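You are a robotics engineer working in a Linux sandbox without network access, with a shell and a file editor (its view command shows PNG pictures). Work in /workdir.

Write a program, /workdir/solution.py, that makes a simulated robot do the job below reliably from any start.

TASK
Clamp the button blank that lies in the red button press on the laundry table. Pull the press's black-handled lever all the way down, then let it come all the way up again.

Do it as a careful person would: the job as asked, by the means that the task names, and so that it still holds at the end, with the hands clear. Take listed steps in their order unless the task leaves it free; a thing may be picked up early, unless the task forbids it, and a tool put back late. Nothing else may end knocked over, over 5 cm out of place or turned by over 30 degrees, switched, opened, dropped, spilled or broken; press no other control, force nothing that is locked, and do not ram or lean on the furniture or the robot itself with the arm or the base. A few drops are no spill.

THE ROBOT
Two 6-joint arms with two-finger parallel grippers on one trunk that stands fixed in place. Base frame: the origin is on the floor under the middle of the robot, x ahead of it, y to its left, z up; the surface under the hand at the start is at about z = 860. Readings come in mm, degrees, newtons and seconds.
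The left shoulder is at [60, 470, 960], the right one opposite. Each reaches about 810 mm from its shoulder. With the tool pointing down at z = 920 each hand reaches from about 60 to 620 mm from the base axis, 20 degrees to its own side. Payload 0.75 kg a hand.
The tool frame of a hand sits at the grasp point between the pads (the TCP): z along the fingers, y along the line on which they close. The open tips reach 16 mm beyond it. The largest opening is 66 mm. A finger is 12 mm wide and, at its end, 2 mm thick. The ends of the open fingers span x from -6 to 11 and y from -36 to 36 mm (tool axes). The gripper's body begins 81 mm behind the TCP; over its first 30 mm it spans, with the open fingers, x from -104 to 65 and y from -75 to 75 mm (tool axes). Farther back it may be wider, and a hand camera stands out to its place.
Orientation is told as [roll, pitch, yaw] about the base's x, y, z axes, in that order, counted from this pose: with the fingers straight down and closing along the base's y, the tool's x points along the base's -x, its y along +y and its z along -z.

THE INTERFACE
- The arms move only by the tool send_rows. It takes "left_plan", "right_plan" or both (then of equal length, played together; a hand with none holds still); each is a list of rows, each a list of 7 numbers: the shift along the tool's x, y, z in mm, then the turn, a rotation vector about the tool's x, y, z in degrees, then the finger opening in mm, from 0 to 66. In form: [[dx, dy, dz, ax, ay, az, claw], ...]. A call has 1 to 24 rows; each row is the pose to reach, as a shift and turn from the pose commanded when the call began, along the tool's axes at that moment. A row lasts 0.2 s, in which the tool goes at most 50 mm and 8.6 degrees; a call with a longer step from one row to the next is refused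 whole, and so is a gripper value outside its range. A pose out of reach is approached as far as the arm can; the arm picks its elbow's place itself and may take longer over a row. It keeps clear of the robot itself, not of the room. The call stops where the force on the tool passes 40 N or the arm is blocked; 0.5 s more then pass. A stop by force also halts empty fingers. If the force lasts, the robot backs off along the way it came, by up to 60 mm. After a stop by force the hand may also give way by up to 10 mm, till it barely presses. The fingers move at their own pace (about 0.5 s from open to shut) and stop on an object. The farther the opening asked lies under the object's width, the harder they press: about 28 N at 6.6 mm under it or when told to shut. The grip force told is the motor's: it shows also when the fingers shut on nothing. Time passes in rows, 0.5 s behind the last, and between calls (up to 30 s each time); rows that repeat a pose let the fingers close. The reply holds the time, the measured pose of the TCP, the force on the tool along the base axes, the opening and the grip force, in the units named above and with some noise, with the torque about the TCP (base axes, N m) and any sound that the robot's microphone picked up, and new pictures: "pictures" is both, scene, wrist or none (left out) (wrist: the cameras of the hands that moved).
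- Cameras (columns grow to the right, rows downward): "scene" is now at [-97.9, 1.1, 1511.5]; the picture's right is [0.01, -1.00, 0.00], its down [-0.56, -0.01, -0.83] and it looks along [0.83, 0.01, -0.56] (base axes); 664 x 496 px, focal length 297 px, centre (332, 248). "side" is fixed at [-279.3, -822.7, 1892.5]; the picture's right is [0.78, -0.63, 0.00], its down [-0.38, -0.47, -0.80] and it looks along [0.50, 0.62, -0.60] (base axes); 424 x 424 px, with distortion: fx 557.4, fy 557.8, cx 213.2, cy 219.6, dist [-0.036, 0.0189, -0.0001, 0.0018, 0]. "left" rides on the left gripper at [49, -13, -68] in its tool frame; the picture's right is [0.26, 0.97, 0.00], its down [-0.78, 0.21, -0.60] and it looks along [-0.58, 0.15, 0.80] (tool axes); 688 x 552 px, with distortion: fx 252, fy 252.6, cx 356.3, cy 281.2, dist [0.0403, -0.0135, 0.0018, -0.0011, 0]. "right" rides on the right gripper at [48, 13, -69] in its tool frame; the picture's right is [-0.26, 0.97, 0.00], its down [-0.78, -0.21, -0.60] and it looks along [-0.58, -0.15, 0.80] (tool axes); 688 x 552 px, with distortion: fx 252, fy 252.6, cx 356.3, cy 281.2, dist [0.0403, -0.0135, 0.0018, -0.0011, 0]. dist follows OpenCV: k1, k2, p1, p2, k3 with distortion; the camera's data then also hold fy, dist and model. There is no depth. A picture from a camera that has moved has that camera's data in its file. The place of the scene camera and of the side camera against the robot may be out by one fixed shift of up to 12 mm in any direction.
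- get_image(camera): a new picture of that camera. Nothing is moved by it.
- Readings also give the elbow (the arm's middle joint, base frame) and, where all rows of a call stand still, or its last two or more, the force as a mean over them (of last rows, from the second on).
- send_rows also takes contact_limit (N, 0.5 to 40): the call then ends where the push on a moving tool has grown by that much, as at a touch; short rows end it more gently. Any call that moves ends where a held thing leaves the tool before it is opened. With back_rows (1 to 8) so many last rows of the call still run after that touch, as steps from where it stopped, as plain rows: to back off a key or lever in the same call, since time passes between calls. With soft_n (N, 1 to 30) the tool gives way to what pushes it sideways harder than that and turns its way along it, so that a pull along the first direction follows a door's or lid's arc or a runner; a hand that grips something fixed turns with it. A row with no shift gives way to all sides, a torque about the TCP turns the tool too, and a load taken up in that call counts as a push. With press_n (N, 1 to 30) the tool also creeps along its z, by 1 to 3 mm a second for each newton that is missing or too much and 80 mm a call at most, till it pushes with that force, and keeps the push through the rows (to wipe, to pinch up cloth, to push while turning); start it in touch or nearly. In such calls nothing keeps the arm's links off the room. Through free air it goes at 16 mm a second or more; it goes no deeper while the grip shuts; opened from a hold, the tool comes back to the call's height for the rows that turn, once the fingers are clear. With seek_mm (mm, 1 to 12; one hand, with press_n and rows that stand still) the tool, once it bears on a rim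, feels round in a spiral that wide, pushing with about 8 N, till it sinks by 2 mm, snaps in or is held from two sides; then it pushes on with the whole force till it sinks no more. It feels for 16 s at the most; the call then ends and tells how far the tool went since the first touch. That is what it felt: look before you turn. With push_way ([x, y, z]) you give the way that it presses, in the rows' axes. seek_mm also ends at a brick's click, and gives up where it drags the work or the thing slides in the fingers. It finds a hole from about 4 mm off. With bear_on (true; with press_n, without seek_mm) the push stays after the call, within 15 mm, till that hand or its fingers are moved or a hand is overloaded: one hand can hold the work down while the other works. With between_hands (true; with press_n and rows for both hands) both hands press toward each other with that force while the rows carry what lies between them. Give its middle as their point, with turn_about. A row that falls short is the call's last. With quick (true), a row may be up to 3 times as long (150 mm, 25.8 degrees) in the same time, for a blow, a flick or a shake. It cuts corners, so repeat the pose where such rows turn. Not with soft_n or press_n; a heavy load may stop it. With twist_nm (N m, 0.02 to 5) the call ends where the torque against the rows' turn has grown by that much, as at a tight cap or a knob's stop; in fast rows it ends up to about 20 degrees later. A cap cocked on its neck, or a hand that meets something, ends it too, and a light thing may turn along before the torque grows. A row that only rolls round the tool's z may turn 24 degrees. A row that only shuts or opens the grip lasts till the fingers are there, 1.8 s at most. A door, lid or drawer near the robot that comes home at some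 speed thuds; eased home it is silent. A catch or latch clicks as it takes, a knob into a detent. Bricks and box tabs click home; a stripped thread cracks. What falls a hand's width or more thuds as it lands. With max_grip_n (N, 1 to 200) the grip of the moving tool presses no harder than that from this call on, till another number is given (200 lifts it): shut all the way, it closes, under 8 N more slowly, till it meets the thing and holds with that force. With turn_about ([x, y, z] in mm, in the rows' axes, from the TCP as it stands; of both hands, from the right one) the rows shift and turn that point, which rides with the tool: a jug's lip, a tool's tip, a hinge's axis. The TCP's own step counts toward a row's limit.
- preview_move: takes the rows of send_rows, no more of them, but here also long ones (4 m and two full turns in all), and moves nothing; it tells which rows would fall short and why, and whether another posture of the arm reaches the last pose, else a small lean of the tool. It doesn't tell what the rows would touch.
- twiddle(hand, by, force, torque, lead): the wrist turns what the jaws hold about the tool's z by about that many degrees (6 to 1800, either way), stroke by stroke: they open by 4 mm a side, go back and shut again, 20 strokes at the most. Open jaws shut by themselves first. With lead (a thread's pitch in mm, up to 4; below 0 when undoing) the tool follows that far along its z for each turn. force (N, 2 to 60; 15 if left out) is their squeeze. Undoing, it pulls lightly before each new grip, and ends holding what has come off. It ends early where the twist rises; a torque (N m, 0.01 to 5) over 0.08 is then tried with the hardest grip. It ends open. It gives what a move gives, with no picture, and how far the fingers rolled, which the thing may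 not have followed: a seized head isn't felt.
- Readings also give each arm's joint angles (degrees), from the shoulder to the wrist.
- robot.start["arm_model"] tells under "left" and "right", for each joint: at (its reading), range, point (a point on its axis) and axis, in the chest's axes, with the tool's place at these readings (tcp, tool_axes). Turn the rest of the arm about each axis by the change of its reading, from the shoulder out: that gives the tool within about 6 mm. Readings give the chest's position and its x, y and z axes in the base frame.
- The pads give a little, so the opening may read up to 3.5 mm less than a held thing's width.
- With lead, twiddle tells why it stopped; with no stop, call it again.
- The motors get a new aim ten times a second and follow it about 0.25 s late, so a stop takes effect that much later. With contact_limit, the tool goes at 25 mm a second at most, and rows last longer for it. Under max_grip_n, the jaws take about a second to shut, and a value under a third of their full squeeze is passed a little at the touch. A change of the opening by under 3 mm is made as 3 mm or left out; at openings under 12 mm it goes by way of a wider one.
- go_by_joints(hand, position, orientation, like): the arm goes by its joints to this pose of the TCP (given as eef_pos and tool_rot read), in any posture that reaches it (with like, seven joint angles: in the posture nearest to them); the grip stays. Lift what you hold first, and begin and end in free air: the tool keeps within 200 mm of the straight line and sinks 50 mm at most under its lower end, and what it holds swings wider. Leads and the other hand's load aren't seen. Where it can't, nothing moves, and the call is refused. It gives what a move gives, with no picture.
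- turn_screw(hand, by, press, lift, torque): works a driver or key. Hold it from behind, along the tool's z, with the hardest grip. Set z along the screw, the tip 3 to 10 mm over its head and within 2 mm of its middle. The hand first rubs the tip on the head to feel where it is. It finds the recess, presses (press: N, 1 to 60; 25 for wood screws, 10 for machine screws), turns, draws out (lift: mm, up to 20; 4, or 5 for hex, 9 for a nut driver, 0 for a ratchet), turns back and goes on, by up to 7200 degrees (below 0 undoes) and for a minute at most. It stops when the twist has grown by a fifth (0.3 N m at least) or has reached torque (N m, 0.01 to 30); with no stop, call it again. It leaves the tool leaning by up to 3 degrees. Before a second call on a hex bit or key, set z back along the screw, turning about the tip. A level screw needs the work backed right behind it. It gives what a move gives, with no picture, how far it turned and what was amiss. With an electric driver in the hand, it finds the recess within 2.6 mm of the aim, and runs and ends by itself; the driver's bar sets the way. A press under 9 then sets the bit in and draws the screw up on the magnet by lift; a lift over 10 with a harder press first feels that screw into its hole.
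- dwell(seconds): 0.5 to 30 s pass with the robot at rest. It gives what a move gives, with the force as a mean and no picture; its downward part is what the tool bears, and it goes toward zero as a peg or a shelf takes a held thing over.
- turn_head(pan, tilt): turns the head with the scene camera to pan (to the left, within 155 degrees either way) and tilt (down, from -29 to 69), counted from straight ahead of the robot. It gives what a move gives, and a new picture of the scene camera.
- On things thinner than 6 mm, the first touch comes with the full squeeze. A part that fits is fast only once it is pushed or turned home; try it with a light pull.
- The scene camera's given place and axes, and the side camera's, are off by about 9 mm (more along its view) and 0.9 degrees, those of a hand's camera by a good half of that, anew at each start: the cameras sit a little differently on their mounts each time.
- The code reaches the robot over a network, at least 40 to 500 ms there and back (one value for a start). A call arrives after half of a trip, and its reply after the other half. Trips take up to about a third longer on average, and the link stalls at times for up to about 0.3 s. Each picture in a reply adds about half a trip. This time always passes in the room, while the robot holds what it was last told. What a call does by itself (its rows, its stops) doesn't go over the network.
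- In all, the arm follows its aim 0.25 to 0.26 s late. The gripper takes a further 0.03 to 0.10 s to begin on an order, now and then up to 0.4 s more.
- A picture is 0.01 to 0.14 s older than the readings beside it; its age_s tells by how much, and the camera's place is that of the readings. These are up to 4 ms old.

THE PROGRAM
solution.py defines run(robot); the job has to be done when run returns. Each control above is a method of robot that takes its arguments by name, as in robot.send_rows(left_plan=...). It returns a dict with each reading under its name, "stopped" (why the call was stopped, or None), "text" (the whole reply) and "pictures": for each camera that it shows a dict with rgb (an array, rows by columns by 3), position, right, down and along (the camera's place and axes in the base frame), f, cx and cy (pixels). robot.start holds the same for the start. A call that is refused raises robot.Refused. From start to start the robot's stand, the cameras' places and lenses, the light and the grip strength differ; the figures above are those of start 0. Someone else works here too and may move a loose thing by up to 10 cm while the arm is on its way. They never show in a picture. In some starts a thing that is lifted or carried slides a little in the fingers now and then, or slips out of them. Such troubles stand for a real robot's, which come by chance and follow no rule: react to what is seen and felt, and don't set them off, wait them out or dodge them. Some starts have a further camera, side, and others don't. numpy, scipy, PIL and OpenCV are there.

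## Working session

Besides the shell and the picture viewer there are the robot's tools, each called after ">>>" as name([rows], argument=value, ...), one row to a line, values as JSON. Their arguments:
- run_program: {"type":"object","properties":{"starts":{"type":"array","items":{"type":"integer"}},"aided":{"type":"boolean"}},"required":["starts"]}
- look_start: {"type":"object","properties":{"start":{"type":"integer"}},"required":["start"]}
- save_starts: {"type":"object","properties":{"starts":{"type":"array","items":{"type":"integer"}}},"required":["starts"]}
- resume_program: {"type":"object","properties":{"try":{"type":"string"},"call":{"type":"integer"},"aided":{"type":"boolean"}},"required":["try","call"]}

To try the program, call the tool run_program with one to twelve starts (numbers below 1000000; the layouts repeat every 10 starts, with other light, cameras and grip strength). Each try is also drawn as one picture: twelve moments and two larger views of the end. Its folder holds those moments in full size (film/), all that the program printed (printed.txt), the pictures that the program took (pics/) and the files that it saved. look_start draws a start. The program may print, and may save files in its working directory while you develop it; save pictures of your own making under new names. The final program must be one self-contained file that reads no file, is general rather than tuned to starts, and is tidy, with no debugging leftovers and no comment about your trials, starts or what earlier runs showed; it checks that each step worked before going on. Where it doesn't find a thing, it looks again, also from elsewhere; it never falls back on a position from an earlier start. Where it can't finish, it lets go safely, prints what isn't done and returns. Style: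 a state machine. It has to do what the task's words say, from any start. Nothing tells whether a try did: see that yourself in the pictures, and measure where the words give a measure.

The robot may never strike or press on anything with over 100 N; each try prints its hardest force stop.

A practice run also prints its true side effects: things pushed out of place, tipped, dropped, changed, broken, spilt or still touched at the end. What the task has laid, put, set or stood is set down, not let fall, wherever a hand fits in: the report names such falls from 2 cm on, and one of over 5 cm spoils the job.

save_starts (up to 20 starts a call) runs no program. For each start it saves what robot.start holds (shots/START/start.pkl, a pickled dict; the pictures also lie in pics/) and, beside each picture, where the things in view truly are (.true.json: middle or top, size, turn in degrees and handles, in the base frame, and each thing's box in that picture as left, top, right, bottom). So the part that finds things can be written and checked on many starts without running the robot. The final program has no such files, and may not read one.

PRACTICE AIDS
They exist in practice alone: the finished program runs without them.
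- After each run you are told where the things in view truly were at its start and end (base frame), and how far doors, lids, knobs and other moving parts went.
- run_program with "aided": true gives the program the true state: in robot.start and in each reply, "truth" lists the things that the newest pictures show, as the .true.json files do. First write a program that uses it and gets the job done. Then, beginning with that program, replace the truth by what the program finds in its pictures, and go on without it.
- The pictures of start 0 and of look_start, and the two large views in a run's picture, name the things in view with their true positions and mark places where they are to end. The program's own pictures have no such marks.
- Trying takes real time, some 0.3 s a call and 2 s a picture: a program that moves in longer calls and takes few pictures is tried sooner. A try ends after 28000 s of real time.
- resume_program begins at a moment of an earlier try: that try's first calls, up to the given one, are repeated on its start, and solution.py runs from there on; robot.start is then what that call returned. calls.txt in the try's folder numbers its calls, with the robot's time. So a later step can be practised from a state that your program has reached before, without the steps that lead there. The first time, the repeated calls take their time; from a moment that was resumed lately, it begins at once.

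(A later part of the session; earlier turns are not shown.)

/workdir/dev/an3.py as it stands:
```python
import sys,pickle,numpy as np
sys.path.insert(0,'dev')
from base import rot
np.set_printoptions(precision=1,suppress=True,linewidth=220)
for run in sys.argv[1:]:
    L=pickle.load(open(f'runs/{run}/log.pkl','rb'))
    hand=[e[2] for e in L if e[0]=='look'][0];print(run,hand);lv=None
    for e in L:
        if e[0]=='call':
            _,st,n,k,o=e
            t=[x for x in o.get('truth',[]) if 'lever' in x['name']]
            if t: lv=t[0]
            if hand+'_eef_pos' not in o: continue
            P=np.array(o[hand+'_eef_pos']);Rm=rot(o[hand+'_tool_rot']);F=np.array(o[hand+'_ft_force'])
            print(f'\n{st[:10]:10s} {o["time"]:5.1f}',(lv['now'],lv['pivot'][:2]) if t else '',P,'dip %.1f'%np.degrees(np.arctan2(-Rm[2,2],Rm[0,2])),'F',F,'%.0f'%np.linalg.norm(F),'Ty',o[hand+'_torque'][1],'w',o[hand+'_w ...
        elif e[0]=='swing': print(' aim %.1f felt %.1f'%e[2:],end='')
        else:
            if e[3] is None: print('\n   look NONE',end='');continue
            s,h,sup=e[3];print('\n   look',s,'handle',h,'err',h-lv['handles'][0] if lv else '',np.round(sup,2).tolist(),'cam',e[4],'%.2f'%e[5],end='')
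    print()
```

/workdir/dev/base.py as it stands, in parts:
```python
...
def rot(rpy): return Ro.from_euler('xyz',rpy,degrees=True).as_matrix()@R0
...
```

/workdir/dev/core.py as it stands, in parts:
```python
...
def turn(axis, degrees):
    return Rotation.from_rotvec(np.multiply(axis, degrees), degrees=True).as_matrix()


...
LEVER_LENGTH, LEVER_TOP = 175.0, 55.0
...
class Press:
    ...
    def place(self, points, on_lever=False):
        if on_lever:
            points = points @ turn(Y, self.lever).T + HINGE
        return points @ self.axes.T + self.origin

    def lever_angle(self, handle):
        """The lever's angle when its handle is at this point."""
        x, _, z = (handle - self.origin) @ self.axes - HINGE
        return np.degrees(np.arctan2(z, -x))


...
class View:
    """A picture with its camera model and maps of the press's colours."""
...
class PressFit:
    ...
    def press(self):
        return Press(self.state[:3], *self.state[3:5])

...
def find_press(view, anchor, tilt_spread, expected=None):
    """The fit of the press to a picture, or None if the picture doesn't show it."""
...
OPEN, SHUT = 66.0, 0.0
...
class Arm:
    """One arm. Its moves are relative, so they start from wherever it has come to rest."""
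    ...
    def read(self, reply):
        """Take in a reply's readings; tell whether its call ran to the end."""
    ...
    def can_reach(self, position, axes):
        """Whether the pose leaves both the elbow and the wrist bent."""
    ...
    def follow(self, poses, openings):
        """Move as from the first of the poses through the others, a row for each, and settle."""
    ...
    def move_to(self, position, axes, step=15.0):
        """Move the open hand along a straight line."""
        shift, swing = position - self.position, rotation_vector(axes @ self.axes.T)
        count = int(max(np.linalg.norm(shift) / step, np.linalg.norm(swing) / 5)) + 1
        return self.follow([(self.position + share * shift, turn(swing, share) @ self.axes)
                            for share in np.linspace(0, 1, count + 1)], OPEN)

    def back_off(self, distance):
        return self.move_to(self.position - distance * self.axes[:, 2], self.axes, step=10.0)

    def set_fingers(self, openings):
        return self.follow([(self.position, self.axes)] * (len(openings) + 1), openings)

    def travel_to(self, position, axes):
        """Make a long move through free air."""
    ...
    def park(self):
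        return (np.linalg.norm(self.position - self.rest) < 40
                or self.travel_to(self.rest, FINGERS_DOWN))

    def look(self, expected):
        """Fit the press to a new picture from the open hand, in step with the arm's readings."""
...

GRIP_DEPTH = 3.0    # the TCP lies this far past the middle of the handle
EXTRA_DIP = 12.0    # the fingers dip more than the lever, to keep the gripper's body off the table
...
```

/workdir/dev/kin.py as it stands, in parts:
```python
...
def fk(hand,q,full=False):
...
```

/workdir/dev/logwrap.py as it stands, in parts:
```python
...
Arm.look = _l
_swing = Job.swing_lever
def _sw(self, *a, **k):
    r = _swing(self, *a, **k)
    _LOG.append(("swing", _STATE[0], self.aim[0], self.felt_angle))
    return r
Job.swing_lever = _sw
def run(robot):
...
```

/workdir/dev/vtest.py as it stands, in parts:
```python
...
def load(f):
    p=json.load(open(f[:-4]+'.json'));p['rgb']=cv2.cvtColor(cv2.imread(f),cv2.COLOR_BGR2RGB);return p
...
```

```bash
cd /workdir && cat > dev/stiff.py <<'E'
import sys,pickle,glob,numpy as np
sys.path.insert(0,'dev')
import kin as K
from base import rot
from scipy.spatial.transform import Rotation as Ro
np.set_printoptions(precision=2,suppress=True,linewidth=220)
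idx=[0,1,3,4,5,6]
def jac(hand,q):
    p,R,P,A=K.fk(hand,q,True)
    return np.array([np.r_[np.cross(A[i],p-P[i])/1000,A[i]] for i in idx]).T
for run in sorted(glob.glob('runs/00[89]_*')):
    L=pickle.load(open(run+'/log.pkl','rb'));hand=[e[2] for e in L if e[0]=='look'][0]
    C=[e for e in L if e[0]=='call' and hand+'_eef_pos' in e[4]]
    X=[];Y=[]
    for a,b in zip(C,C[1:]):
        if b[1] not in('pull','press_home','ease_up') or b[4]['stopped'] or a[4]['stopped']:continue
        oa,ob=a[4],b[4];row=np.array(b[3][hand+'_plan'][-1]);Ra=rot(oa[hand+'_tool_rot'])
        qa,qb=np.array(oa[hand+'_joint angles']),np.array(ob[hand+'_joint angles'])
        if np.linalg.norm(row[:3])>10: continue
        Ja,Jb=jac(hand,qa),jac(hand,qb)
        dcmd=np.r_[Ra@row[:3]/1000,np.radians(Ra@row[3:6])]
        dme=np.r_[(np.array(ob[hand+'_eef_pos'])-oa[hand+'_eef_pos'])/1000,Ro.from_matrix(rot(ob[hand+'_tool_rot'])@Ra.T).as_rotvec()]
        X.append(np.linalg.solve(Ja,dcmd-dme))
        W=lambda o:np.r_[o[hand+'_ft_force'],o[hand+'_torque']]
        Y.append(Jb.T@W(ob)-Ja.T@W(oa))
    X,Y=np.array(X),np.array(Y);k=-(X*Y).sum(0)/(X*X).sum(0)
    print(run,hand,len(X),'kp',k,'res',(Y+X*k).std(0))
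    last=[e for e in C if e[1]=='press_home'][-1][4];J=jac(hand,np.array(last[hand+'_joint angles']))
    if run.endswith(('t2','17','16')):
        Kp=np.array([80,80,80,10,10,10.]);Km=np.linalg.inv(J).T@np.diag(Kp)@np.linalg.inv(J);print(Km[:3,:3]/1000,'\ncompl',np.linalg.inv(Km)[:,2]*1000)
        print('tau',J.T@np.r_[last[hand+'_ft_force'],last[hand+'_torque']], last[hand+'_joint angles'])
E
python dev/stiff.py
```

```text
runs/008_start2 right 12 kp [ 46.68 226.65 -54.41   9.24  41.2    1.59] res [0.54 0.55 0.52 0.25 0.44 0.06]
[[ 0.6   0.42 -0.11]
 [ 0.42  2.17 -0.35]
 [-0.11 -0.35  0.51]] 
compl [  0.75   0.8    8.39  10.2  -21.64  -1.3 ]
tau [  1.55 -17.41  -6.76  -2.95   5.98  -0.5 ] [75.3, 35.3, 0.0, 100.3, -108.8, 64.3, 53.0]
runs/009_start13 left 21 kp [ 16.52 120.18  24.77   9.81  69.59   3.02] res [0.78 0.54 0.73 0.35 0.45 0.11]
runs/009_start14 left 11 kp [-201.9   240.81  226.79   -5.9   153.76    1.1 ] res [0.76 0.71 0.98 0.34 0.43 0.05]
runs/009_start15 right 11 kp [-212.89  167.15  233.44  -25.92   95.11    1.1 ] res [0.8  0.57 0.72 0.35 0.63 0.05]
runs/009_start16 left 10 kp [-17.08 157.81 -31.04 -13.65  95.61   4.29] res [0.36 0.59 0.77 0.26 0.51 0.05]
[[ 0.69 -0.34 -0.13]
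 [-0.34  1.84  0.33]
 [-0.13  0.33  0.61]] 
compl [  0.89  -0.86   7.96 -10.58 -21.85   1.33]
tau [  0.48 -14.32  -5.04  -1.92   5.23  -0.63] [73.6, 29.9, 0.0, 110.5, -113.0, 63.0, 56.8]
runs/009_start17 right 23 kp [-108.74  184.08  115.98   -6.85   59.77   -3.53] res [0.86 0.77 0.73 0.27 0.49 0.07]
[[ 0.7   0.64 -0.15]
 [ 0.64  2.22 -0.33]
 [-0.15 -0.33  0.49]] 
compl [  0.93   0.71   8.74   8.61 -22.48  -1.65]
tau [ -5.25 -17.08  -5.87  -1.33   6.44  -0.12] [69.1, 37.3, 0.0, 96.3, -110.1, 60.8, 52.2]
runs/009_start18 right 12 kp [ 53.87 185.7   75.68  -0.35  63.21  -6.31] res [0.6  0.54 0.51 0.24 0.46 0.1 ]
runs/009_start19 left 10 kp [  6.58 219.12 -19.62   4.19  89.5   -8.34] res [0.48 0.44 0.67 0.26 0.47 0.07]
runs/009_start20 left 11 kp [-153.37  177.01 -123.51  -61.05  113.82    4.06] res [1.   0.41 0.92 0.37 0.3  0.07]
```

```bash
cd /workdir && python - <<'E'
src=open('dev/core.py').read()
head=src[:src.index("GRIP_DEPTH = 3.0")]
tail='''GRIP_DEPTH = 2.0    # the TCP lies this far past the middle of the handle
LEAST_DIP = 10.0    # a flatter hand would put the gripper's body on the table


@dataclass
class Grip:
    """A way to hold the handle: the fingers point along the lever and turn with it.

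    They lean in from the arm's own side by `lean`, and dip by `top_dip` at most.
    """
    arm: Arm
    lean: float
    top_dip: float

    def pose(self, press, angle, dip):
        """The tool's pose at a lever angle; below 0 the arc goes on straight down."""
        level = np.column_stack([self.arm.side * Y, self.arm.side * Z, X])
        axes = (press.axes @ turn(Y, np.clip(dip, LEAST_DIP, self.top_dip))
                @ turn(Z, -self.arm.side * self.lean) @ level)
        handle = replace(press, lever=max(angle, 0)).handle
        overshoot = np.radians(min(angle, 0)) * LEVER_LENGTH * Z
        return handle + overshoot + GRIP_DEPTH * axes[:, 2], axes

    def standing_off(self, press, back, aside=0.0):
        position, axes = self.pose(press, press.lever, press.lever + LEAST_DIP)
        return position - back * axes[:, 2] + self.arm.side * aside * press.axes @ Y, axes

    def viewpoint(self, press):
        """A pose from which the hand camera sees the whole press past the fingers."""
        return self.standing_off(press, 130, aside=50)

    def is_within_reach(self, press):
        poses = [self.pose(press, angle, angle + LEAST_DIP) for angle in np.linspace(LEVER_TOP, -10, 14)]
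        poses += [self.viewpoint(press), self.standing_off(press, 60)]
        return all(self.arm.can_reach(*pose) for pose in poses)


def choose_grip(arms, press):
    """The squarest grip that one of the arms can carry through the whole stroke, or None."""
    nearest_first = sorted(arms, key=lambda arm: np.linalg.norm(press.handle - arm.shoulder))
    grips = (Grip(arm, lean, top_dip) for lean, top_dip, arm
             in product((15, 25, 5, 35, -10, 45), (52, 45), nearest_first))
    return next((grip for grip in grips if grip.is_within_reach(press)), None)


HELD_WIDTH = (14.0, 34.0)   # finger openings that mean the handle is held
LOADED_LAG = 14.0           # degrees by which the soft arm trails its aim against the spring
GIVE_PER_NEWTON = 0.25      # mm by which a push yields to a sideways force


class Stroke:
    """The lever's way down and up in the hand's grip."""

    def __init__(self, grip, press):
        self.grip, self.arm, self.press = grip, grip.arm, press
        self.reading_error = press.lever_angle(self.arm.position) - press.lever
        self.aim, self.dip, self.give = press.lever, press.lever + LEAST_DIP, np.zeros(3)

    @property
    def is_held(self):
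        return HELD_WIDTH[0] < self.arm.width < HELD_WIDTH[1]

    @property
    def angle(self):
        """The lever's angle by the arm's readings."""
        return self.press.lever_angle(self.arm.position) - self.reading_error

    def swing(self, aim, dip, give):
        """Go along the arc, shifted by `give`; tell whether the handle got there still held."""
        count = int(abs(aim - self.aim) / 2) + 2
        way = map(self.grip.pose, [self.press] * count,
                  np.linspace(self.aim, aim, count), np.linspace(self.dip, dip, count))
        poses = [(position + shift, axes)
                 for (position, axes), shift in zip(way, np.linspace(self.give, give, count))]
        if not self.arm.follow(poses, SHUT):
            self.aim, self.dip = self.angle, self.angle + LEAST_DIP
            return False
        self.aim, self.dip, self.give = aim, dip, give
        return self.is_held

    def lower(self, degrees, yielding=False):
        aim = self.aim - degrees
        give = self.give + yielding * GIVE_PER_NEWTON * self.arm.force * (1, 1, 0)
        return self.swing(aim, aim + LOADED_LAG + LEAST_DIP, give)

    def rise_to(self, angle):
        """Take the push off the lever, then go up with it."""
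        return (self.is_held and self.swing(self.angle, self.angle + LEAST_DIP, self.give)
                and self.swing(angle, angle + LEAST_DIP, np.zeros(3)))


# -------------------------------------------------------------------- the job

HEAD_VIEWS = ((0, 42), (25, 42), (-25, 42), (0, 58), (45, 35), (-45, 35))
AIM_TOLERANCE = (9.0, 8.0, 5.0)    # of the handle between the fingers, in tool axes
PULL_STEP, PUSH_STEP = 14.0, 1.5   # degrees for each call: along the arc, onto the lower stop
STOP_TOLERANCE = 4.5               # degrees by which a stop may be seen or felt out of place
FIRM_PUSH = 32.0                   # one more push would set off the robot's own force stop
MAX_SETBACKS = 6


class State(Enum):
    SURVEY = auto()
    TAKE_POSITION = auto()
    CHECK = auto()
    APPROACH = auto()
    GRASP = auto()
    PULL = auto()
    PRESS_HOME = auto()
    EASE_UP = auto()
    LET_GO = auto()
    STEP_BACK = auto()
    WITHDRAW = auto()
    DONE = auto()


class Job:
    """The state machine. Each state has a method of its name that returns the next state."""

    def __init__(self, robot):
        self.robot = robot
        self.arms = [Arm(robot, "left"), Arm(robot, "right")]
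        self.press = self.grip = self.stroke = None
        self.release_angle = LEVER_TOP - 5      # the spring does the rest
        self.clamped = self.lever_is_up = False
        self.setbacks = 0

    def run(self):
        state = State.SURVEY
        while state is not State.DONE:
            if self.setbacks > MAX_SETBACKS and state in (State.SURVEY, State.TAKE_POSITION):
                state = State.WITHDRAW
            try:
                state = getattr(self, state.name.lower())()
            except self.robot.Refused as refusal:
                state = self.after_refusal(state, refusal)
        if not self.clamped:
            print("Not done: the lever was not pulled all the way down; the blank is not clamped.")
        elif not self.lever_is_up:
            print("Not done: the blank is clamped, but the lever was not seen back at the top.")
        else:
            print("Done: the blank is clamped and the lever is all the way up again.")

    # Helpers

    @property
    def arm(self):
        return self.grip.arm

    def setback(self, what, next_state):
        self.setbacks += 1
        print(f"Setback: {what}.")
        return next_state

    def after_refusal(self, state, refusal):
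        """Leave the lever by the safest way that is still open."""
        way_out = {State.APPROACH: State.STEP_BACK, State.GRASP: State.LET_GO,
                   State.PULL: State.EASE_UP, State.PRESS_HOME: State.EASE_UP,
                   State.EASE_UP: State.LET_GO, State.LET_GO: State.STEP_BACK,
                   State.STEP_BACK: State.DONE, State.WITHDRAW: State.DONE}
        return self.setback(f"a call was refused ({refusal})", way_out.get(state, State.SURVEY))

    def room_pictures(self):
        """Pictures of the table from the head and the side, with the arms out of the way."""
        if not self.setbacks:
            yield self.robot.start["pictures"]["scene"]
        for arm in self.arms:
            arm.park()
        for pan, tilt in HEAD_VIEWS:
            yield self.robot.turn_head(pan=pan, tilt=tilt)["pictures"]["scene"]
        if "side" in self.robot.start["pictures"]:
            yield self.robot.get_image(camera="side")["pictures"]["side"]

    def look_from_hand(self):
        """Update the press's pose; return how far its handle has moved, or None if unseen."""
        fit = self.arm.look(self.press)
        if fit is None:
            return None
        before, self.press = self.press, fit.press
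        return np.linalg.norm(self.press.handle - before.handle)

    # States

    def survey(self):
        for picture in self.room_pictures():
            view = View(picture)
            fit = find_press(view, view.position, 1.0)
            if fit is not None:
                self.press = fit.press
                return State.TAKE_POSITION
        return self.setback("the press is not in sight", State.SURVEY)

    def take_position(self):
        grip = choose_grip(self.arms, self.press)
        if grip is None:
            return self.setback("the lever is out of reach", State.SURVEY)
        self.grip = grip
        if not all(arm.park() for arm in self.arms if arm is not self.arm):
            return self.setback("the idle arm was stopped", State.SURVEY)
        if not self.arm.travel_to(*grip.viewpoint(self.press)):
            return self.setback("the arm was stopped on its way", State.SURVEY)
        return State.CHECK

    def check(self):
        """Look at the press from the viewpoint and decide what is left to do."""
        moved = self.look_from_hand()
        if moved is None:
            return self.setback("the hand camera doesn't show the press", State.SURVEY)
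        self.lever_is_up = self.press.lever > LEVER_TOP - STOP_TOLERANCE
        if (self.clamped and self.lever_is_up) or self.setbacks > MAX_SETBACKS:
            return State.WITHDRAW
        if moved > 60:
            return self.setback("the press has been moved", State.TAKE_POSITION)
        if self.clamped:
            self.release_angle = LEVER_TOP
            return self.setback("the lever has not come all the way up", State.APPROACH)
        return State.APPROACH

    def approach(self):
        for back in (60, 0, 0, 0, 0):
            if not self.arm.move_to(*self.grip.standing_off(self.press, back), step=10.0):
                return self.setback("the hand met something", State.STEP_BACK)
            moved = self.look_from_hand()
            if moved is None or moved > 20:
                return self.setback("the press is no longer where it was", State.STEP_BACK)
            miss = (self.grip.standing_off(self.press, 0)[0] - self.arm.position) @ self.arm.axes
            if np.all(np.abs(miss) < AIM_TOLERANCE):
                return State.GRASP
        return self.setback("the fingers didn't come round the handle", State.STEP_BACK)

    def grasp(self):
        shut = self.arm.set_fingers([SHUT] * 3)
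        self.stroke = Stroke(self.grip, self.press)
        if not (shut and self.stroke.is_held):
            return self.setback("the fingers missed the handle", State.LET_GO)
        return State.EASE_UP if self.clamped else State.PULL

    def pull(self):
        while self.stroke.aim > 0:
            if not self.stroke.lower(min(PULL_STEP, self.stroke.aim)):
                return self.setback("the pull was cut short", State.EASE_UP)
        return State.PRESS_HOME

    def press_home(self):
        """Push on in small steps until the lever no longer follows."""
        stalls = 0
        while self.stroke.aim > -2 * LOADED_LAG:
            before = self.stroke.angle
            if not self.stroke.lower(PUSH_STEP, yielding=True):
                return self.setback("the push was cut short", State.EASE_UP)
            stalls = stalls + 1 if before - self.stroke.angle < PUSH_STEP / 4 else 0
            needed = 1 if np.linalg.norm(self.arm.force) > FIRM_PUSH else 2
            if stalls >= needed and self.stroke.angle < STOP_TOLERANCE:
                self.clamped = True
                return State.EASE_UP
        return self.setback("the lever didn't come to its stop", State.EASE_UP)

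    def ease_up(self):
        if not self.stroke.rise_to(self.release_angle):
            return self.setback("the lever could not be eased up", State.LET_GO)
        return State.LET_GO

    def let_go(self):
        """Open slowly, so that the lever rises with the upper finger, and follow it to the top."""
        near_top = self.stroke and self.stroke.is_held and self.stroke.angle > LEVER_TOP - 12
        self.arm.set_fingers(np.linspace(self.arm.width, OPEN, 10)[1:])
        if near_top:
            self.arm.move_to(*self.grip.standing_off(replace(self.press, lever=LEVER_TOP), 0), step=6.0)
        return State.STEP_BACK

    def step_back(self):
        if not (self.arm.back_off(70) and self.arm.move_to(*self.grip.viewpoint(self.press))):
            return self.setback("the hand was stopped on its way back", State.CHECK)
        return State.CHECK

    def withdraw(self):
        for arm in self.arms:
            if not arm.park():
                print(f"The {arm.hand} arm was stopped on the way to its rest place.")
        return State.DONE


def run(robot):
    Job(robot).run()
'''
open('dev/core.py','w').write(head+tail)
w=open('dev/logwrap.py').read()
w=w.replace('_swing = Job.swing_lever','_swing = Stroke.swing').replace('self.aim[0], self.felt_angle))','self.aim, self.angle, self.give[0], self.give[1]))').replace('Job.swing_lever = _sw','Stroke.swing = _sw')
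open('dev/logwrap.py','w').write(w)
a=open('dev/an3.py').read().replace("' aim %.1f felt %.1f'%e[2:]","(' aim %.1f felt %.1f'+' %.1f'*(len(e)-4))%e[2:]")
open('dev/an3.py','w').write(a)
E
cat dev/core.py dev/logwrap.py > solution.py; python -c "import solution"
```

```text
(no output)
```

>>> run_program(starts=[13,15,17], aided=true)

```text
start 13: the program ran to its end; ended at 53 s after 31 calls; force stops 0; side effects: none; picture: runs/010_start13/film.png
truly, at the start (base frame, mm): button press lever middle [469.0, 40.0, 1026.0], turned to -55.0 degrees (shut -55.0, open 0.0); rolled sports sock pair middle [612.0, -497.0, 883.0]; steel bobbin middle [620.0, 490.0, 869.0], turned -90.0 degrees; peg arm middle [598.0, -347.0, 865.0], turned to -0.0 degrees (shut 0.0, open 14.0); steel bobbin middle [620.0, 530.0, 869.0], turned -90.0 degrees; notions tray middle [620.0, 370.0, 880.0], turned -90.0 degrees; clothes peg middle [606.0, -349.0, 865.0], turned -82.0 degrees; coin middle [600.0, -620.0, 861.0], turned 90.0 degrees
truly, at the end (base frame, mm): button press lever middle [467.0, 41.0, 1026.0], turned to -55.0 degrees (shut -55.0, open 0.0); rolled sports sock pair middle [612.0, -497.0, 883.0]; steel bobbin middle [620.0, 490.0, 869.0], turned -90.0 degrees; steel bobbin middle [620.0, 530.0, 869.0], turned -90.0 degrees; notions tray middle [620.0, 370.0, 880.0], turned -90.0 degrees; peg arm middle [598.0, -347.0, 865.0], turned to -0.0 degrees (shut 0.0, open 14.0); clothes peg middle [606.0, -349.0, 865.0], turned -82.0 degrees; coin middle [600.0, -620.0, 861.0], turned 90.0 degrees
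truly, parts that move: button press lever turns from -55 (shut) to 0 (open) degrees: -55 at the start, -55 to 0 on the way, -55 at the end; peg arm turns from 0 (shut) to 14 (open) degrees: -0 at the start, -0 to -0 on the way, -0 at the end; bobbin winder slider slides from 0 (shut) to 30 (open) mm: 0 at the start, 0 to 0 on the way, 0 at the end; sewing machine handwheel turns from 0 (shut) to 360 (open) degrees: 0 at the start, 0 to 0 on the way, 0 at the end; ultrasonic start button slides from 0 (shut) to 4 (open) mm: -0 at the start, -0 to -0 on the way, -0 at the end
Done: the blank is clamped and the lever is all the way up again.

start 15: the program ran to its end; ended at 53 s after 31 calls; force stops 0; side effects: none; picture: runs/010_start15/film.png
truly, at the start (base frame, mm): button press lever middle [469.0, -10.0, 1026.0], turned to -55.0 degrees (shut -55.0, open 0.0); rolled sports sock pair middle [612.0, -547.0, 883.0]; peg arm middle [598.0, -397.0, 865.0], turned to -0.0 degrees (shut 0.0, open 14.0); steel bobbin middle [620.0, 480.0, 869.0], turned -90.0 degrees; steel bobbin middle [620.0, 440.0, 869.0], turned -90.0 degrees; clothes peg middle [606.0, -399.0, 865.0], turned -82.0 degrees
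truly, at the end (base frame, mm): button press lever middle [460.0, -9.0, 1026.0], turned to -55.0 degrees (shut -55.0, open 0.0); rolled sports sock pair middle [612.0, -547.0, 883.0]; peg arm middle [598.0, -397.0, 865.0], turned to -0.0 degrees (shut 0.0, open 14.0); clothes peg middle [606.0, -399.0, 865.0], turned -82.0 degrees; steel bobbin middle [620.0, 480.0, 869.0], turned -90.0 degrees; steel bobbin middle [620.0, 440.0, 869.0], turned -90.0 degrees; peg arm middle [638.0, -397.0, 865.0], turned to -0.0 degrees (shut 0.0, open 14.0)
truly, parts that move: button press lever turns from -55 (shut) to 0 (open) degrees: -55 at the start, -55 to 0 on the way, -55 at the end; peg arm turns from 0 (shut) to 14 (open) degrees: -0 at the start, -0 to -0 on the way, -0 at the end; sewing machine handwheel turns from 0 (shut) to 360 (open) degrees: 0 at the start, 0 to 0 on the way, 0 at the end; peg arm turns from 0 (shut) to 14 (open) degrees: -0 at the start, -0 to -0 on the way, -0 at the end; peg arm turns from 0 (shut) to 14 (open) degrees: -0 at the start, -0 to -0 on the way, -0 at the end
Done: the blank is clamped and the lever is all the way up again.

start 17: the program ran to its end; ended at 56 s after 32 calls; force stops 0; side effects: none; picture: runs/010_start17/film.png
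truly, at the start (base frame, mm): button press lever middle [519.0, -10.0, 1026.0], turned to -55.0 degrees (shut -55.0, open 0.0)
truly, at the end (base frame, mm): button press lever middle [513.0, -11.0, 1026.0], turned to -55.0 degrees (shut -55.0, open 0.0)
truly, parts that move: button press lever turns from -55 (shut) to 0 (open) degrees: -55 at the start, -55 to 0 on the way, -55 at the end; bobbin winder slider slides from 0 (shut) to 30 (open) mm: 0 at the start, 0 to 0 on the way, 0 at the end; sewing machine handwheel turns from 0 (shut) to 360 (open) degrees: 0 at the start, 0 to 0 on the way, 0 at the end
Done: the blank is clamped and the lever is all the way up again.
```

```bash
cd /workdir && python dev/an3.py 010_start13 010_start15 010_start17 | grep -v "^step_back\|^withdraw\|^take_pos\|^approach\|look" | cut -c1-150
```

```text
010_start13 left

grasp       10.9 (-55.0, [535.0, 40.0]) [ 434.4   38.2 1081.6] dip 51.7 F [-11.5  15.3  -0.1] 19 Ty -0.09 w 20.5  
pull        13.4 (-44.7, [535.0, 40.0]) [ 411.2   37.2 1060.6] dip 49.8 F [ 11.9 -15.   13.3] 23 Ty -0.33 w 20.2   aim 41.0 felt 44.6 0.0 0.0
pull        15.8 (-33.5, [535.0, 40.0]) [ 391.6   36.4 1034.8] dip 47.6 F [ 13.8 -15.4  16.3] 26 Ty -0.76 w 23.8   aim 27.0 felt 33.7 0.0 0.0
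pull        18.3 (-23.3, [535.0, 40.0]) [ 371.9   32.4 1010.5] dip 32.9 F [ 4.8 -7.5 20.5] 22 Ty -0.7 w 21.8   aim 13.0 felt 23.4 0.0 0.0
pull        20.6 (-11.3, [535.0, 40.0]) [359.1  26.2 976.3] dip 20.0 F [-6.7  3.2 24.1] 25 Ty -0.32 w 21.3   aim 0.0 felt 11.6 0.0 0.0
press_home  21.6 (-9.9, [535.0, 40.0]) [357.8  25.7 972. ] dip 18.1 F [-4.  -1.4 24. ] 24 Ty -0.38 w 21.1   aim -1.5 felt 10.1 -1.7 0.8
press_home  22.6 (-8.5, [536.0, 40.0]) [356.7  25.3 967.7] dip 17.0 F [-4.7  0.  24.4] 25 Ty -0.38 w 21.1   aim -3.0 felt 8.7 -2.7 0.5
press_home  23.7 (-7.1, [536.0, 40.0]) [355.5  25.  963.6] dip 14.9 F [-0.8 -3.5 23.4] 24 Ty -0.36 w 20.8   aim -4.5 felt 7.4 -3.8 0.5
press_home  24.8 (-5.5, [536.0, 40.0]) [354.6  24.6 958.4] dip 13.6 F [-4.3  2.6 23.5] 24 Ty -0.33 w 21.0   aim -6.0 felt 5.7 -4.0 -0.4
press_home  25.8 (-4.3, [536.0, 40.0]) [353.8  24.4 954.5] dip 12.0 F [-1.2 -3.2 23.6] 24 Ty -0.35 w 20.6   aim -7.5 felt 4.4 -5.1 0.2
press_home  26.9 (-3.0, [536.0, 40.0]) [353.3  24.  950.8] dip 10.5 F [-1.6 -2.3 25.1] 25 Ty -0.38 w 20.6   aim -9.0 felt 3.2 -5.4 -0.6
press_home  27.9 (-1.6, [536.0, 40.0]) [352.9  23.6 946.4] dip 9.2 F [-4.1 -0.1 23.9] 24 Ty -0.4 w 20.6 thud  aim -10.5 felt 1.8 -5.8 -1.1
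press_home  29.0 (-0.4, [536.0, 40.0]) [352.3  23.4 942.7] dip 7.5 F [-2.1 -0.8 24.9] 25 Ty -0.37 w 20.3   aim -12.0 felt 0.7 -6.8 -1.2
press_home  30.0 (0.0, [536.0, 40.0]) [352.2  22.9 941.3] dip 5.9 F [-2.4  7.1 28.7] 30 Ty 0.36 w 20.2   aim -13.5 felt 0.2 -7.4 -1.4
press_home  31.1 (0.0, [536.0, 40.0]) [352.3  22.8 941.3] dip 5.0 F [-0.8  0.4 31.4] 31 Ty 0.58 w 20.2   aim -15.0 felt 0.2 -8.0 0.4
press_home  32.1 (0.0, [536.0, 40.0]) [352.3  22.7 941.3] dip 4.6 F [-0.7  2.5 34.2] 34 Ty 0.59 w 20.2   aim -16.5 felt 0.2 -8.2 0.5
ease_up     34.8 (-4.6, [535.0, 40.0]) [352.4  26.2 955.3] dip 7.5 F [  8.1 -20.9   5.7] 23 Ty -0.13 w 19.8   aim 0.2 felt 4.6 -8.2 0.5
ease_up     40.4 (-49.4, [533.0, 40.0]) [ 421.1   40.3 1068.7] dip 50.7 F [-9.1 17.4  0. ] 20 Ty 0.01 w 20.0  
ease_up     41.4 (-51.3, [533.0, 40.0]) [ 425.8   40.4 1071.9] dip 51.0 F [-9.2 19.2 -0.8] 21 Ty 0.03 w 20.0   aim 50.0 felt 50.8 0.0 0.0
let_go      44.3 (-55.0, [533.0, 40.0]) [ 423.8   36.8 1071.8] dip 51.3 F [-1.2  1.7  2.7] 3 Ty 0.31 w 65.6  
let_go      45.7 (-55.0, [533.0, 40.0]) [ 431.1   32.6 1082.5] dip 51.6 F [-11.1  17.   -8.4] 22 Ty -0.26 w 65.6  
010_start15 right

grasp       11.2 (-55.0, [535.0, -10.0]) [ 434.6  -13.4 1077. ] dip 51.4 F [-2.  -1.7  3.7] 5 Ty 0.09 w 20.5  
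pull        13.6 (-44.5, [535.0, -10.0]) [ 411.5  -14.3 1054.2] dip 49.9 F [12.1 16.3 12.3] 24 Ty -0.07 w 20.2   aim 41.1 felt 44.3 0.0 0.0
pull        16.1 (-35.1, [535.0, -10.0]) [ 394.2  -16.3 1031. ] dip 47.9 F [13.4 15.6 15.2] 26 Ty -0.52 w 20.2   aim 27.1 felt 34.5 0.0 0.0
pull        18.6 (-23.2, [535.0, -10.0]) [379.8 -20.7 996.5] dip 34.2 F [ 5.2 -5.  15.8] 17 Ty 0.35 w 20.0   aim 13.1 felt 21.6 0.0 0.0
pull        20.8 (-12.1, [533.0, -9.0]) [373.9 -19.2 963. ] dip 20.8 F [ 2.2 -9.3 18.7] 21 Ty 0.55 w 19.8   aim 0.0 felt 9.7 0.0 0.0
press_home  21.9 (-10.7, [533.0, -9.0]) [373.8 -19.5 958.8] dip 19.1 F [ 3.  -6.  19.7] 21 Ty 0.54 w 19.8   aim -1.5 felt 8.2 0.6 -2.3
press_home  23.0 (-9.4, [533.0, -9.0]) [373.6 -20.2 955.1] dip 17.5 F [ 3.7 -2.9 18.9] 19 Ty 0.56 w 19.8   aim -3.0 felt 6.9 1.3 -3.8
press_home  24.0 (-8.2, [533.0, -9.0]) [373.6 -20.7 951.7] dip 16.2 F [ 3.5 -3.8 19.6] 20 Ty 0.64 w 19.8   aim -4.5 felt 5.7 2.2 -4.5
press_home  25.1 (-7.0, [533.0, -9.0]) [373.7 -20.6 947.8] dip 14.7 F [ 0.1 -6.2 22. ] 23 Ty 0.53 w 19.8   aim -6.0 felt 4.3 3.1 -5.5
press_home  26.2 (-5.6, [533.0, -9.0]) [374.  -21.3 944. ] dip 12.9 F [ 4.2 -0.4 20.1] 21 Ty 0.55 w 19.8   aim -7.5 felt 2.9 3.1 -7.0
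press_home  27.3 (-4.4, [533.0, -9.0]) [374.1 -21.6 940.2] dip 11.5 F [ 2.  -5.2 21.7] 22 Ty 0.54 w 19.8   aim -9.0 felt 1.6 4.2 -7.1
press_home  28.3 (-2.7, [533.0, -9.0]) [374.2 -22.1 935.4] dip 9.7 F [ 1.9 -2.5 22. ] 22 Ty 0.6 w 19.8 thud  aim -10.5 felt -0.2 4.7 -8.4
press_home  29.4 (-1.2, [533.0, -9.0]) [374.6 -22.6 931.1] dip 8.2 F [ 2.4 -3.1 22.8] 23 Ty 0.6 w 19.8   aim -12.0 felt -1.7 5.1 -9.1
press_home  30.5 (0.0, [533.0, -9.0]) [375.2 -23.  927.9] dip 6.4 F [ 5.1  1.4 22.8] 23 Ty 0.8 w 20.0   aim -13.5 felt -2.9 5.7 -9.8
press_home  31.6 (0.0, [533.0, -9.0]) [375.5 -23.  927.8] dip 6.1 F [-0.4 -8.9 25.8] 27 Ty 0.71 w 20.0   aim -15.0 felt -2.9 7.0 -9.5
press_home  32.6 (0.0, [533.0, -9.0]) [375.9 -22.9 927.7] dip 5.3 F [ 1.  -9.2 30.1] 31 Ty 0.74 w 20.0   aim -16.5 felt -3.0 6.9 -11.7
ease_up     34.9 (-6.2, [533.0, -9.0]) [376.7 -23.5 946.6] dip 6.5 F [ 9.6 11.7  9.8] 18 Ty -0.07 w 19.6   aim -3.0 felt 3.9 6.9 -11.7
ease_up     40.4 (-47.9, [526.0, -6.0]) [ 412.2  -15.2 1058.7] dip 50.5 F [ -4.9 -12.    1. ] 13 Ty -0.16 w 19.4  
ease_up     41.8 (-52.9, [526.0, -6.0]) [ 424.6  -14.2 1068. ] dip 51.1 F [ -7.  -15.8   1.4] 17 Ty 0.03 w 19.3   aim 50.0 felt 50.7 0.0 0.0
let_go      44.5 (-55.0, [526.0, -6.0]) [ 423.   -13.4 1067.2] dip 51.4 F [-5.6 -8.3 -1.8] 10 Ty 0.08 w 65.9  
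let_go      46.0 (-55.0, [526.0, -6.0]) [ 431.1  -13.9 1076.3] dip 51.9 F [-10.3 -17.1  -7.2] 21 Ty -0.3 w 65.9  
010_start17 right

grasp       11.1 (-55.0, [585.0, -10.0]) [ 482.3  -11.3 1078.3] dip 51.5 F [-5.5 -7.9 -0.2] 10 Ty 0.07 w 21.0  
pull        13.7 (-43.4, [585.0, -10.0]) [ 457.1  -11.8 1053.8] dip 50.6 F [15.5 20.5 13.2] 29 Ty 0.05 w 20.5   aim 41.1 felt 43.4 0.0 0.0
pull        16.1 (-33.0, [585.0, -10.0]) [ 437.5  -12.7 1029.4] dip 48.1 F [18.4 21.  14.3] 31 Ty -0.48 w 21.8   aim 27.1 felt 32.9 0.0 0.0
pull        18.6 (-22.8, [584.0, -10.0]) [ 423.2  -14.3 1000.7] dip 34.1 F [12.7  9.3 15.1] 22 Ty -0.08 w 20.5   aim 13.1 felt 22.2 0.0 0.0
pull        20.9 (-12.8, [584.0, -10.0]) [416.  -14.1 970.7] dip 20.2 F [-1.1 -8.1 20.5] 22 Ty 0.29 w 20.5   aim 0.0 felt 11.8 0.0 0.0
press_home  22.0 (-11.4, [584.0, -10.0]) [415.4 -14.5 966.4] dip 18.8 F [ 2.1 -2.2 20.1] 20 Ty 0.29 w 20.2   aim -1.5 felt 10.3 -0.3 -2.0
press_home  23.1 (-10.3, [584.0, -10.0]) [415.  -14.5 963.1] dip 17.6 F [-1.2 -5.4 22. ] 23 Ty 0.32 w 20.2   aim -3.0 felt 9.2 0.2 -2.6
press_home  24.2 (-8.8, [584.0, -10.0]) [414.1 -14.7 958.5] dip 15.9 F [ 0.2 -3.2 21.6] 22 Ty 0.36 w 20.2   aim -4.5 felt 7.6 -0.0 -3.9
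press_home  25.3 (-7.4, [584.0, -10.0]) [414.  -14.8 954.4] dip 14.3 F [ 2.1 -0.3 21.3] 21 Ty 0.41 w 20.2   aim -6.0 felt 6.2 0.0 -4.7
press_home  26.4 (-5.9, [584.0, -10.0]) [413.5 -15.1 949.8] dip 12.6 F [-0.3 -3.6 22.1] 22 Ty 0.4 w 20.2   aim -7.5 felt 4.6 0.5 -4.8
press_home  27.5 (-4.7, [584.0, -10.0]) [413.5 -15.  946.2] dip 11.0 F [ 1.  -0.2 21.5] 22 Ty 0.46 w 20.2   aim -9.0 felt 3.4 0.5 -5.7
press_home  28.6 (-3.3, [584.0, -10.0]) [413.3 -15.3 942. ] dip 9.6 F [-0.8 -5.2 22.2] 23 Ty 0.43 w 20.2   aim -10.5 felt 1.9 0.7 -5.8
press_home  29.7 (-2.1, [584.0, -10.0]) [413.4 -15.3 938.5] dip 8.0 F [ 0.8 -1.2 23.8] 24 Ty 0.43 w 20.2 thud  aim -12.0 felt 0.7 0.5 -7.1
press_home  30.9 (-0.7, [584.0, -10.0]) [413.1 -15.7 934.2] dip 6.4 F [ 1.4 -8.8 23.4] 25 Ty 0.45 w 20.2   aim -13.5 felt -0.7 0.7 -7.4
press_home  32.0 (0.0, [584.0, -10.0]) [413.5 -15.7 932.1] dip 5.8 F [ 3.5 -0.4 23.8] 24 Ty 0.59 w 20.2   aim -15.0 felt -1.5 1.0 -9.6
press_home  33.1 (0.0, [584.0, -10.0]) [413.7 -15.6 932.1] dip 5.5 F [-0.6 -5.8 27.8] 28 Ty 0.56 w 20.2   aim -16.5 felt -1.5 1.9 -9.7
press_home  34.2 (0.0, [584.0, -10.0]) [414.  -15.5 932. ] dip 4.8 F [-1.2 -0.9 29.8] 30 Ty 0.49 w 20.5   aim -18.0 felt -1.5 1.8 -11.1
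ease_up     36.9 (-7.5, [584.0, -9.0]) [414.7 -17.  955.2] dip 6.5 F [12.9 15.7 10.1] 23 Ty -0.19 w 20.0   aim -1.5 felt 6.5 1.8 -11.1
ease_up     42.4 (-48.8, [578.0, -8.0]) [ 463.1  -15.3 1064. ] dip 50.9 F [ -7.8 -16.5  -0.1] 18 Ty -0.17 w 20.2  
ease_up     43.7 (-52.2, [578.0, -8.0]) [ 471.6  -14.9 1070.3] dip 51.1 F [-12.  -20.3  -1.5] 24 Ty -0.04 w 20.0   aim 50.0 felt 50.7 0.0 0.0
let_go      46.6 (-55.0, [578.0, -8.0]) [ 469.7  -12.3 1067.3] dip 51.8 F [-13.2 -19.1  -8.3] 25 Ty -0.27 w 66.0  
let_go      48.1 (-55.0, [578.0, -8.0]) [ 480.    -7.9 1078.9] dip 51.8 F [-16.3 -21.5 -10.5] 29 Ty -0.28 w 66.0  
```

```bash
cd /workdir && ls runs | tail -4 && python - <<'E'
s=open('dev/core.py').read()
def rep(a,b):
    global s
    assert s.count(a)==1,a
    s=s.replace(a,b)
rep("LEAST_DIP = 10.0 ","LEAST_DIP = 12.0 ")
rep('''LOADED_LAG = 14.0           # degrees by which the soft arm trails its aim against the spring
''','''LOADED_LAG = 14.0           # degrees by which the soft arm trails its aim at the lower stop
''')
rep('''        aim = self.aim - degrees
        give = self.give + yielding * GIVE_PER_NEWTON * self.arm.force * (1, 1, 0)
        return self.swing(aim, aim + LOADED_LAG + LEAST_DIP, give)
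''','''        """Aim lower, and turn the hand with the lever so that the fingers don't pry on it."""
        aim = self.aim - degrees
        lag = np.interp(aim, (0, LEVER_TOP), (LOADED_LAG, 0))
        give = self.give + yielding * GIVE_PER_NEWTON * self.arm.force * (1, 1, 0)
        return self.swing(aim, aim + lag + LEAST_DIP, give)
''')
rep('''        if moved > 60:
            return self.setback("the press has been moved", State.TAKE_POSITION)
''','''        grip = choose_grip([self.arm], self.press)
        if moved > 60 or grip is None:
            return self.setback("the press stands elsewhere than expected", State.TAKE_POSITION)
        self.grip = grip
''')
rep('''        shut = self.arm.set_fingers([SHUT] * 3)
''','''        self.lever_is_up = False
        shut = self.arm.set_fingers([SHUT] * 3)
''')
open('dev/core.py','w').write(s)
E
cat dev/core.py dev/logwrap.py > solution.py; python -c "import solution"
cat > dev/sum.py <<'E'
import sys,glob,pickle,numpy as np
sys.path.insert(0,'dev')
from base import rot
np.set_printoptions(precision=1,suppress=True,linewidth=220)
for run in [r for p in sys.argv[1:] for r in sorted(glob.glob(f'runs/{p}*'))]:
    L=pickle.load(open(f'{run}/log.pkl','rb'))
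    looks=[e for e in L if e[0]=='look'];hand=looks[0][2]
    C=[e for e in L if e[0]=='call' and hand+'_eef_pos' in e[4]]
    F=lambda st:max([np.linalg.norm(e[4][hand+'_ft_force']) for e in C if e[1] in st] or [0])
    ph=[e for e in C if e[1]=='press_home'];sw=[e for e in L if e[0]=='swing' and e[1]=='press_home']
    ok=[e[3] for e in looks if e[3] is not None];sup=np.array([x[2] for x in ok]).min(0)
    out=f'{run[5:]:14s} {hand[0]} looks {len(ok)}/{len(looks)} sup {sup[0]:.2f} {sup[1]:.2f} cert {looks[0][5]:.2f} F appr {F(("approach",)):.0f} pull {F(("pull",)):.0f} push {F(("press_home",)):.0f} up {F(("ease_up","let_go")):.0f}'
    if ph:
        R=rot(ph[-1][4][hand+'_tool_rot']);tr=-np.diff([e[3] for e in sw])
        w=[e[4][hand+'_width'] for e in C if e[1] in('pull','press_home','ease_up')]
        out+=f' dip {np.degrees(np.arctan2(-R[2,2],R[0,2])):.1f} tilt {ok[0][0][6]:.1f} aim {sw[-1][2]:.1f} felt {sw[-1][3]:.1f} travel {tr[-4:]} w {min(w)}-{max(w)} top {ok[-1][0][4]:.1f} slid {np.linalg.norm(ok[-1][1]-ok[0][1]):.0f}'
    print(out)
E
```

```text
009_start20
010_start13
010_start15
010_start17
```

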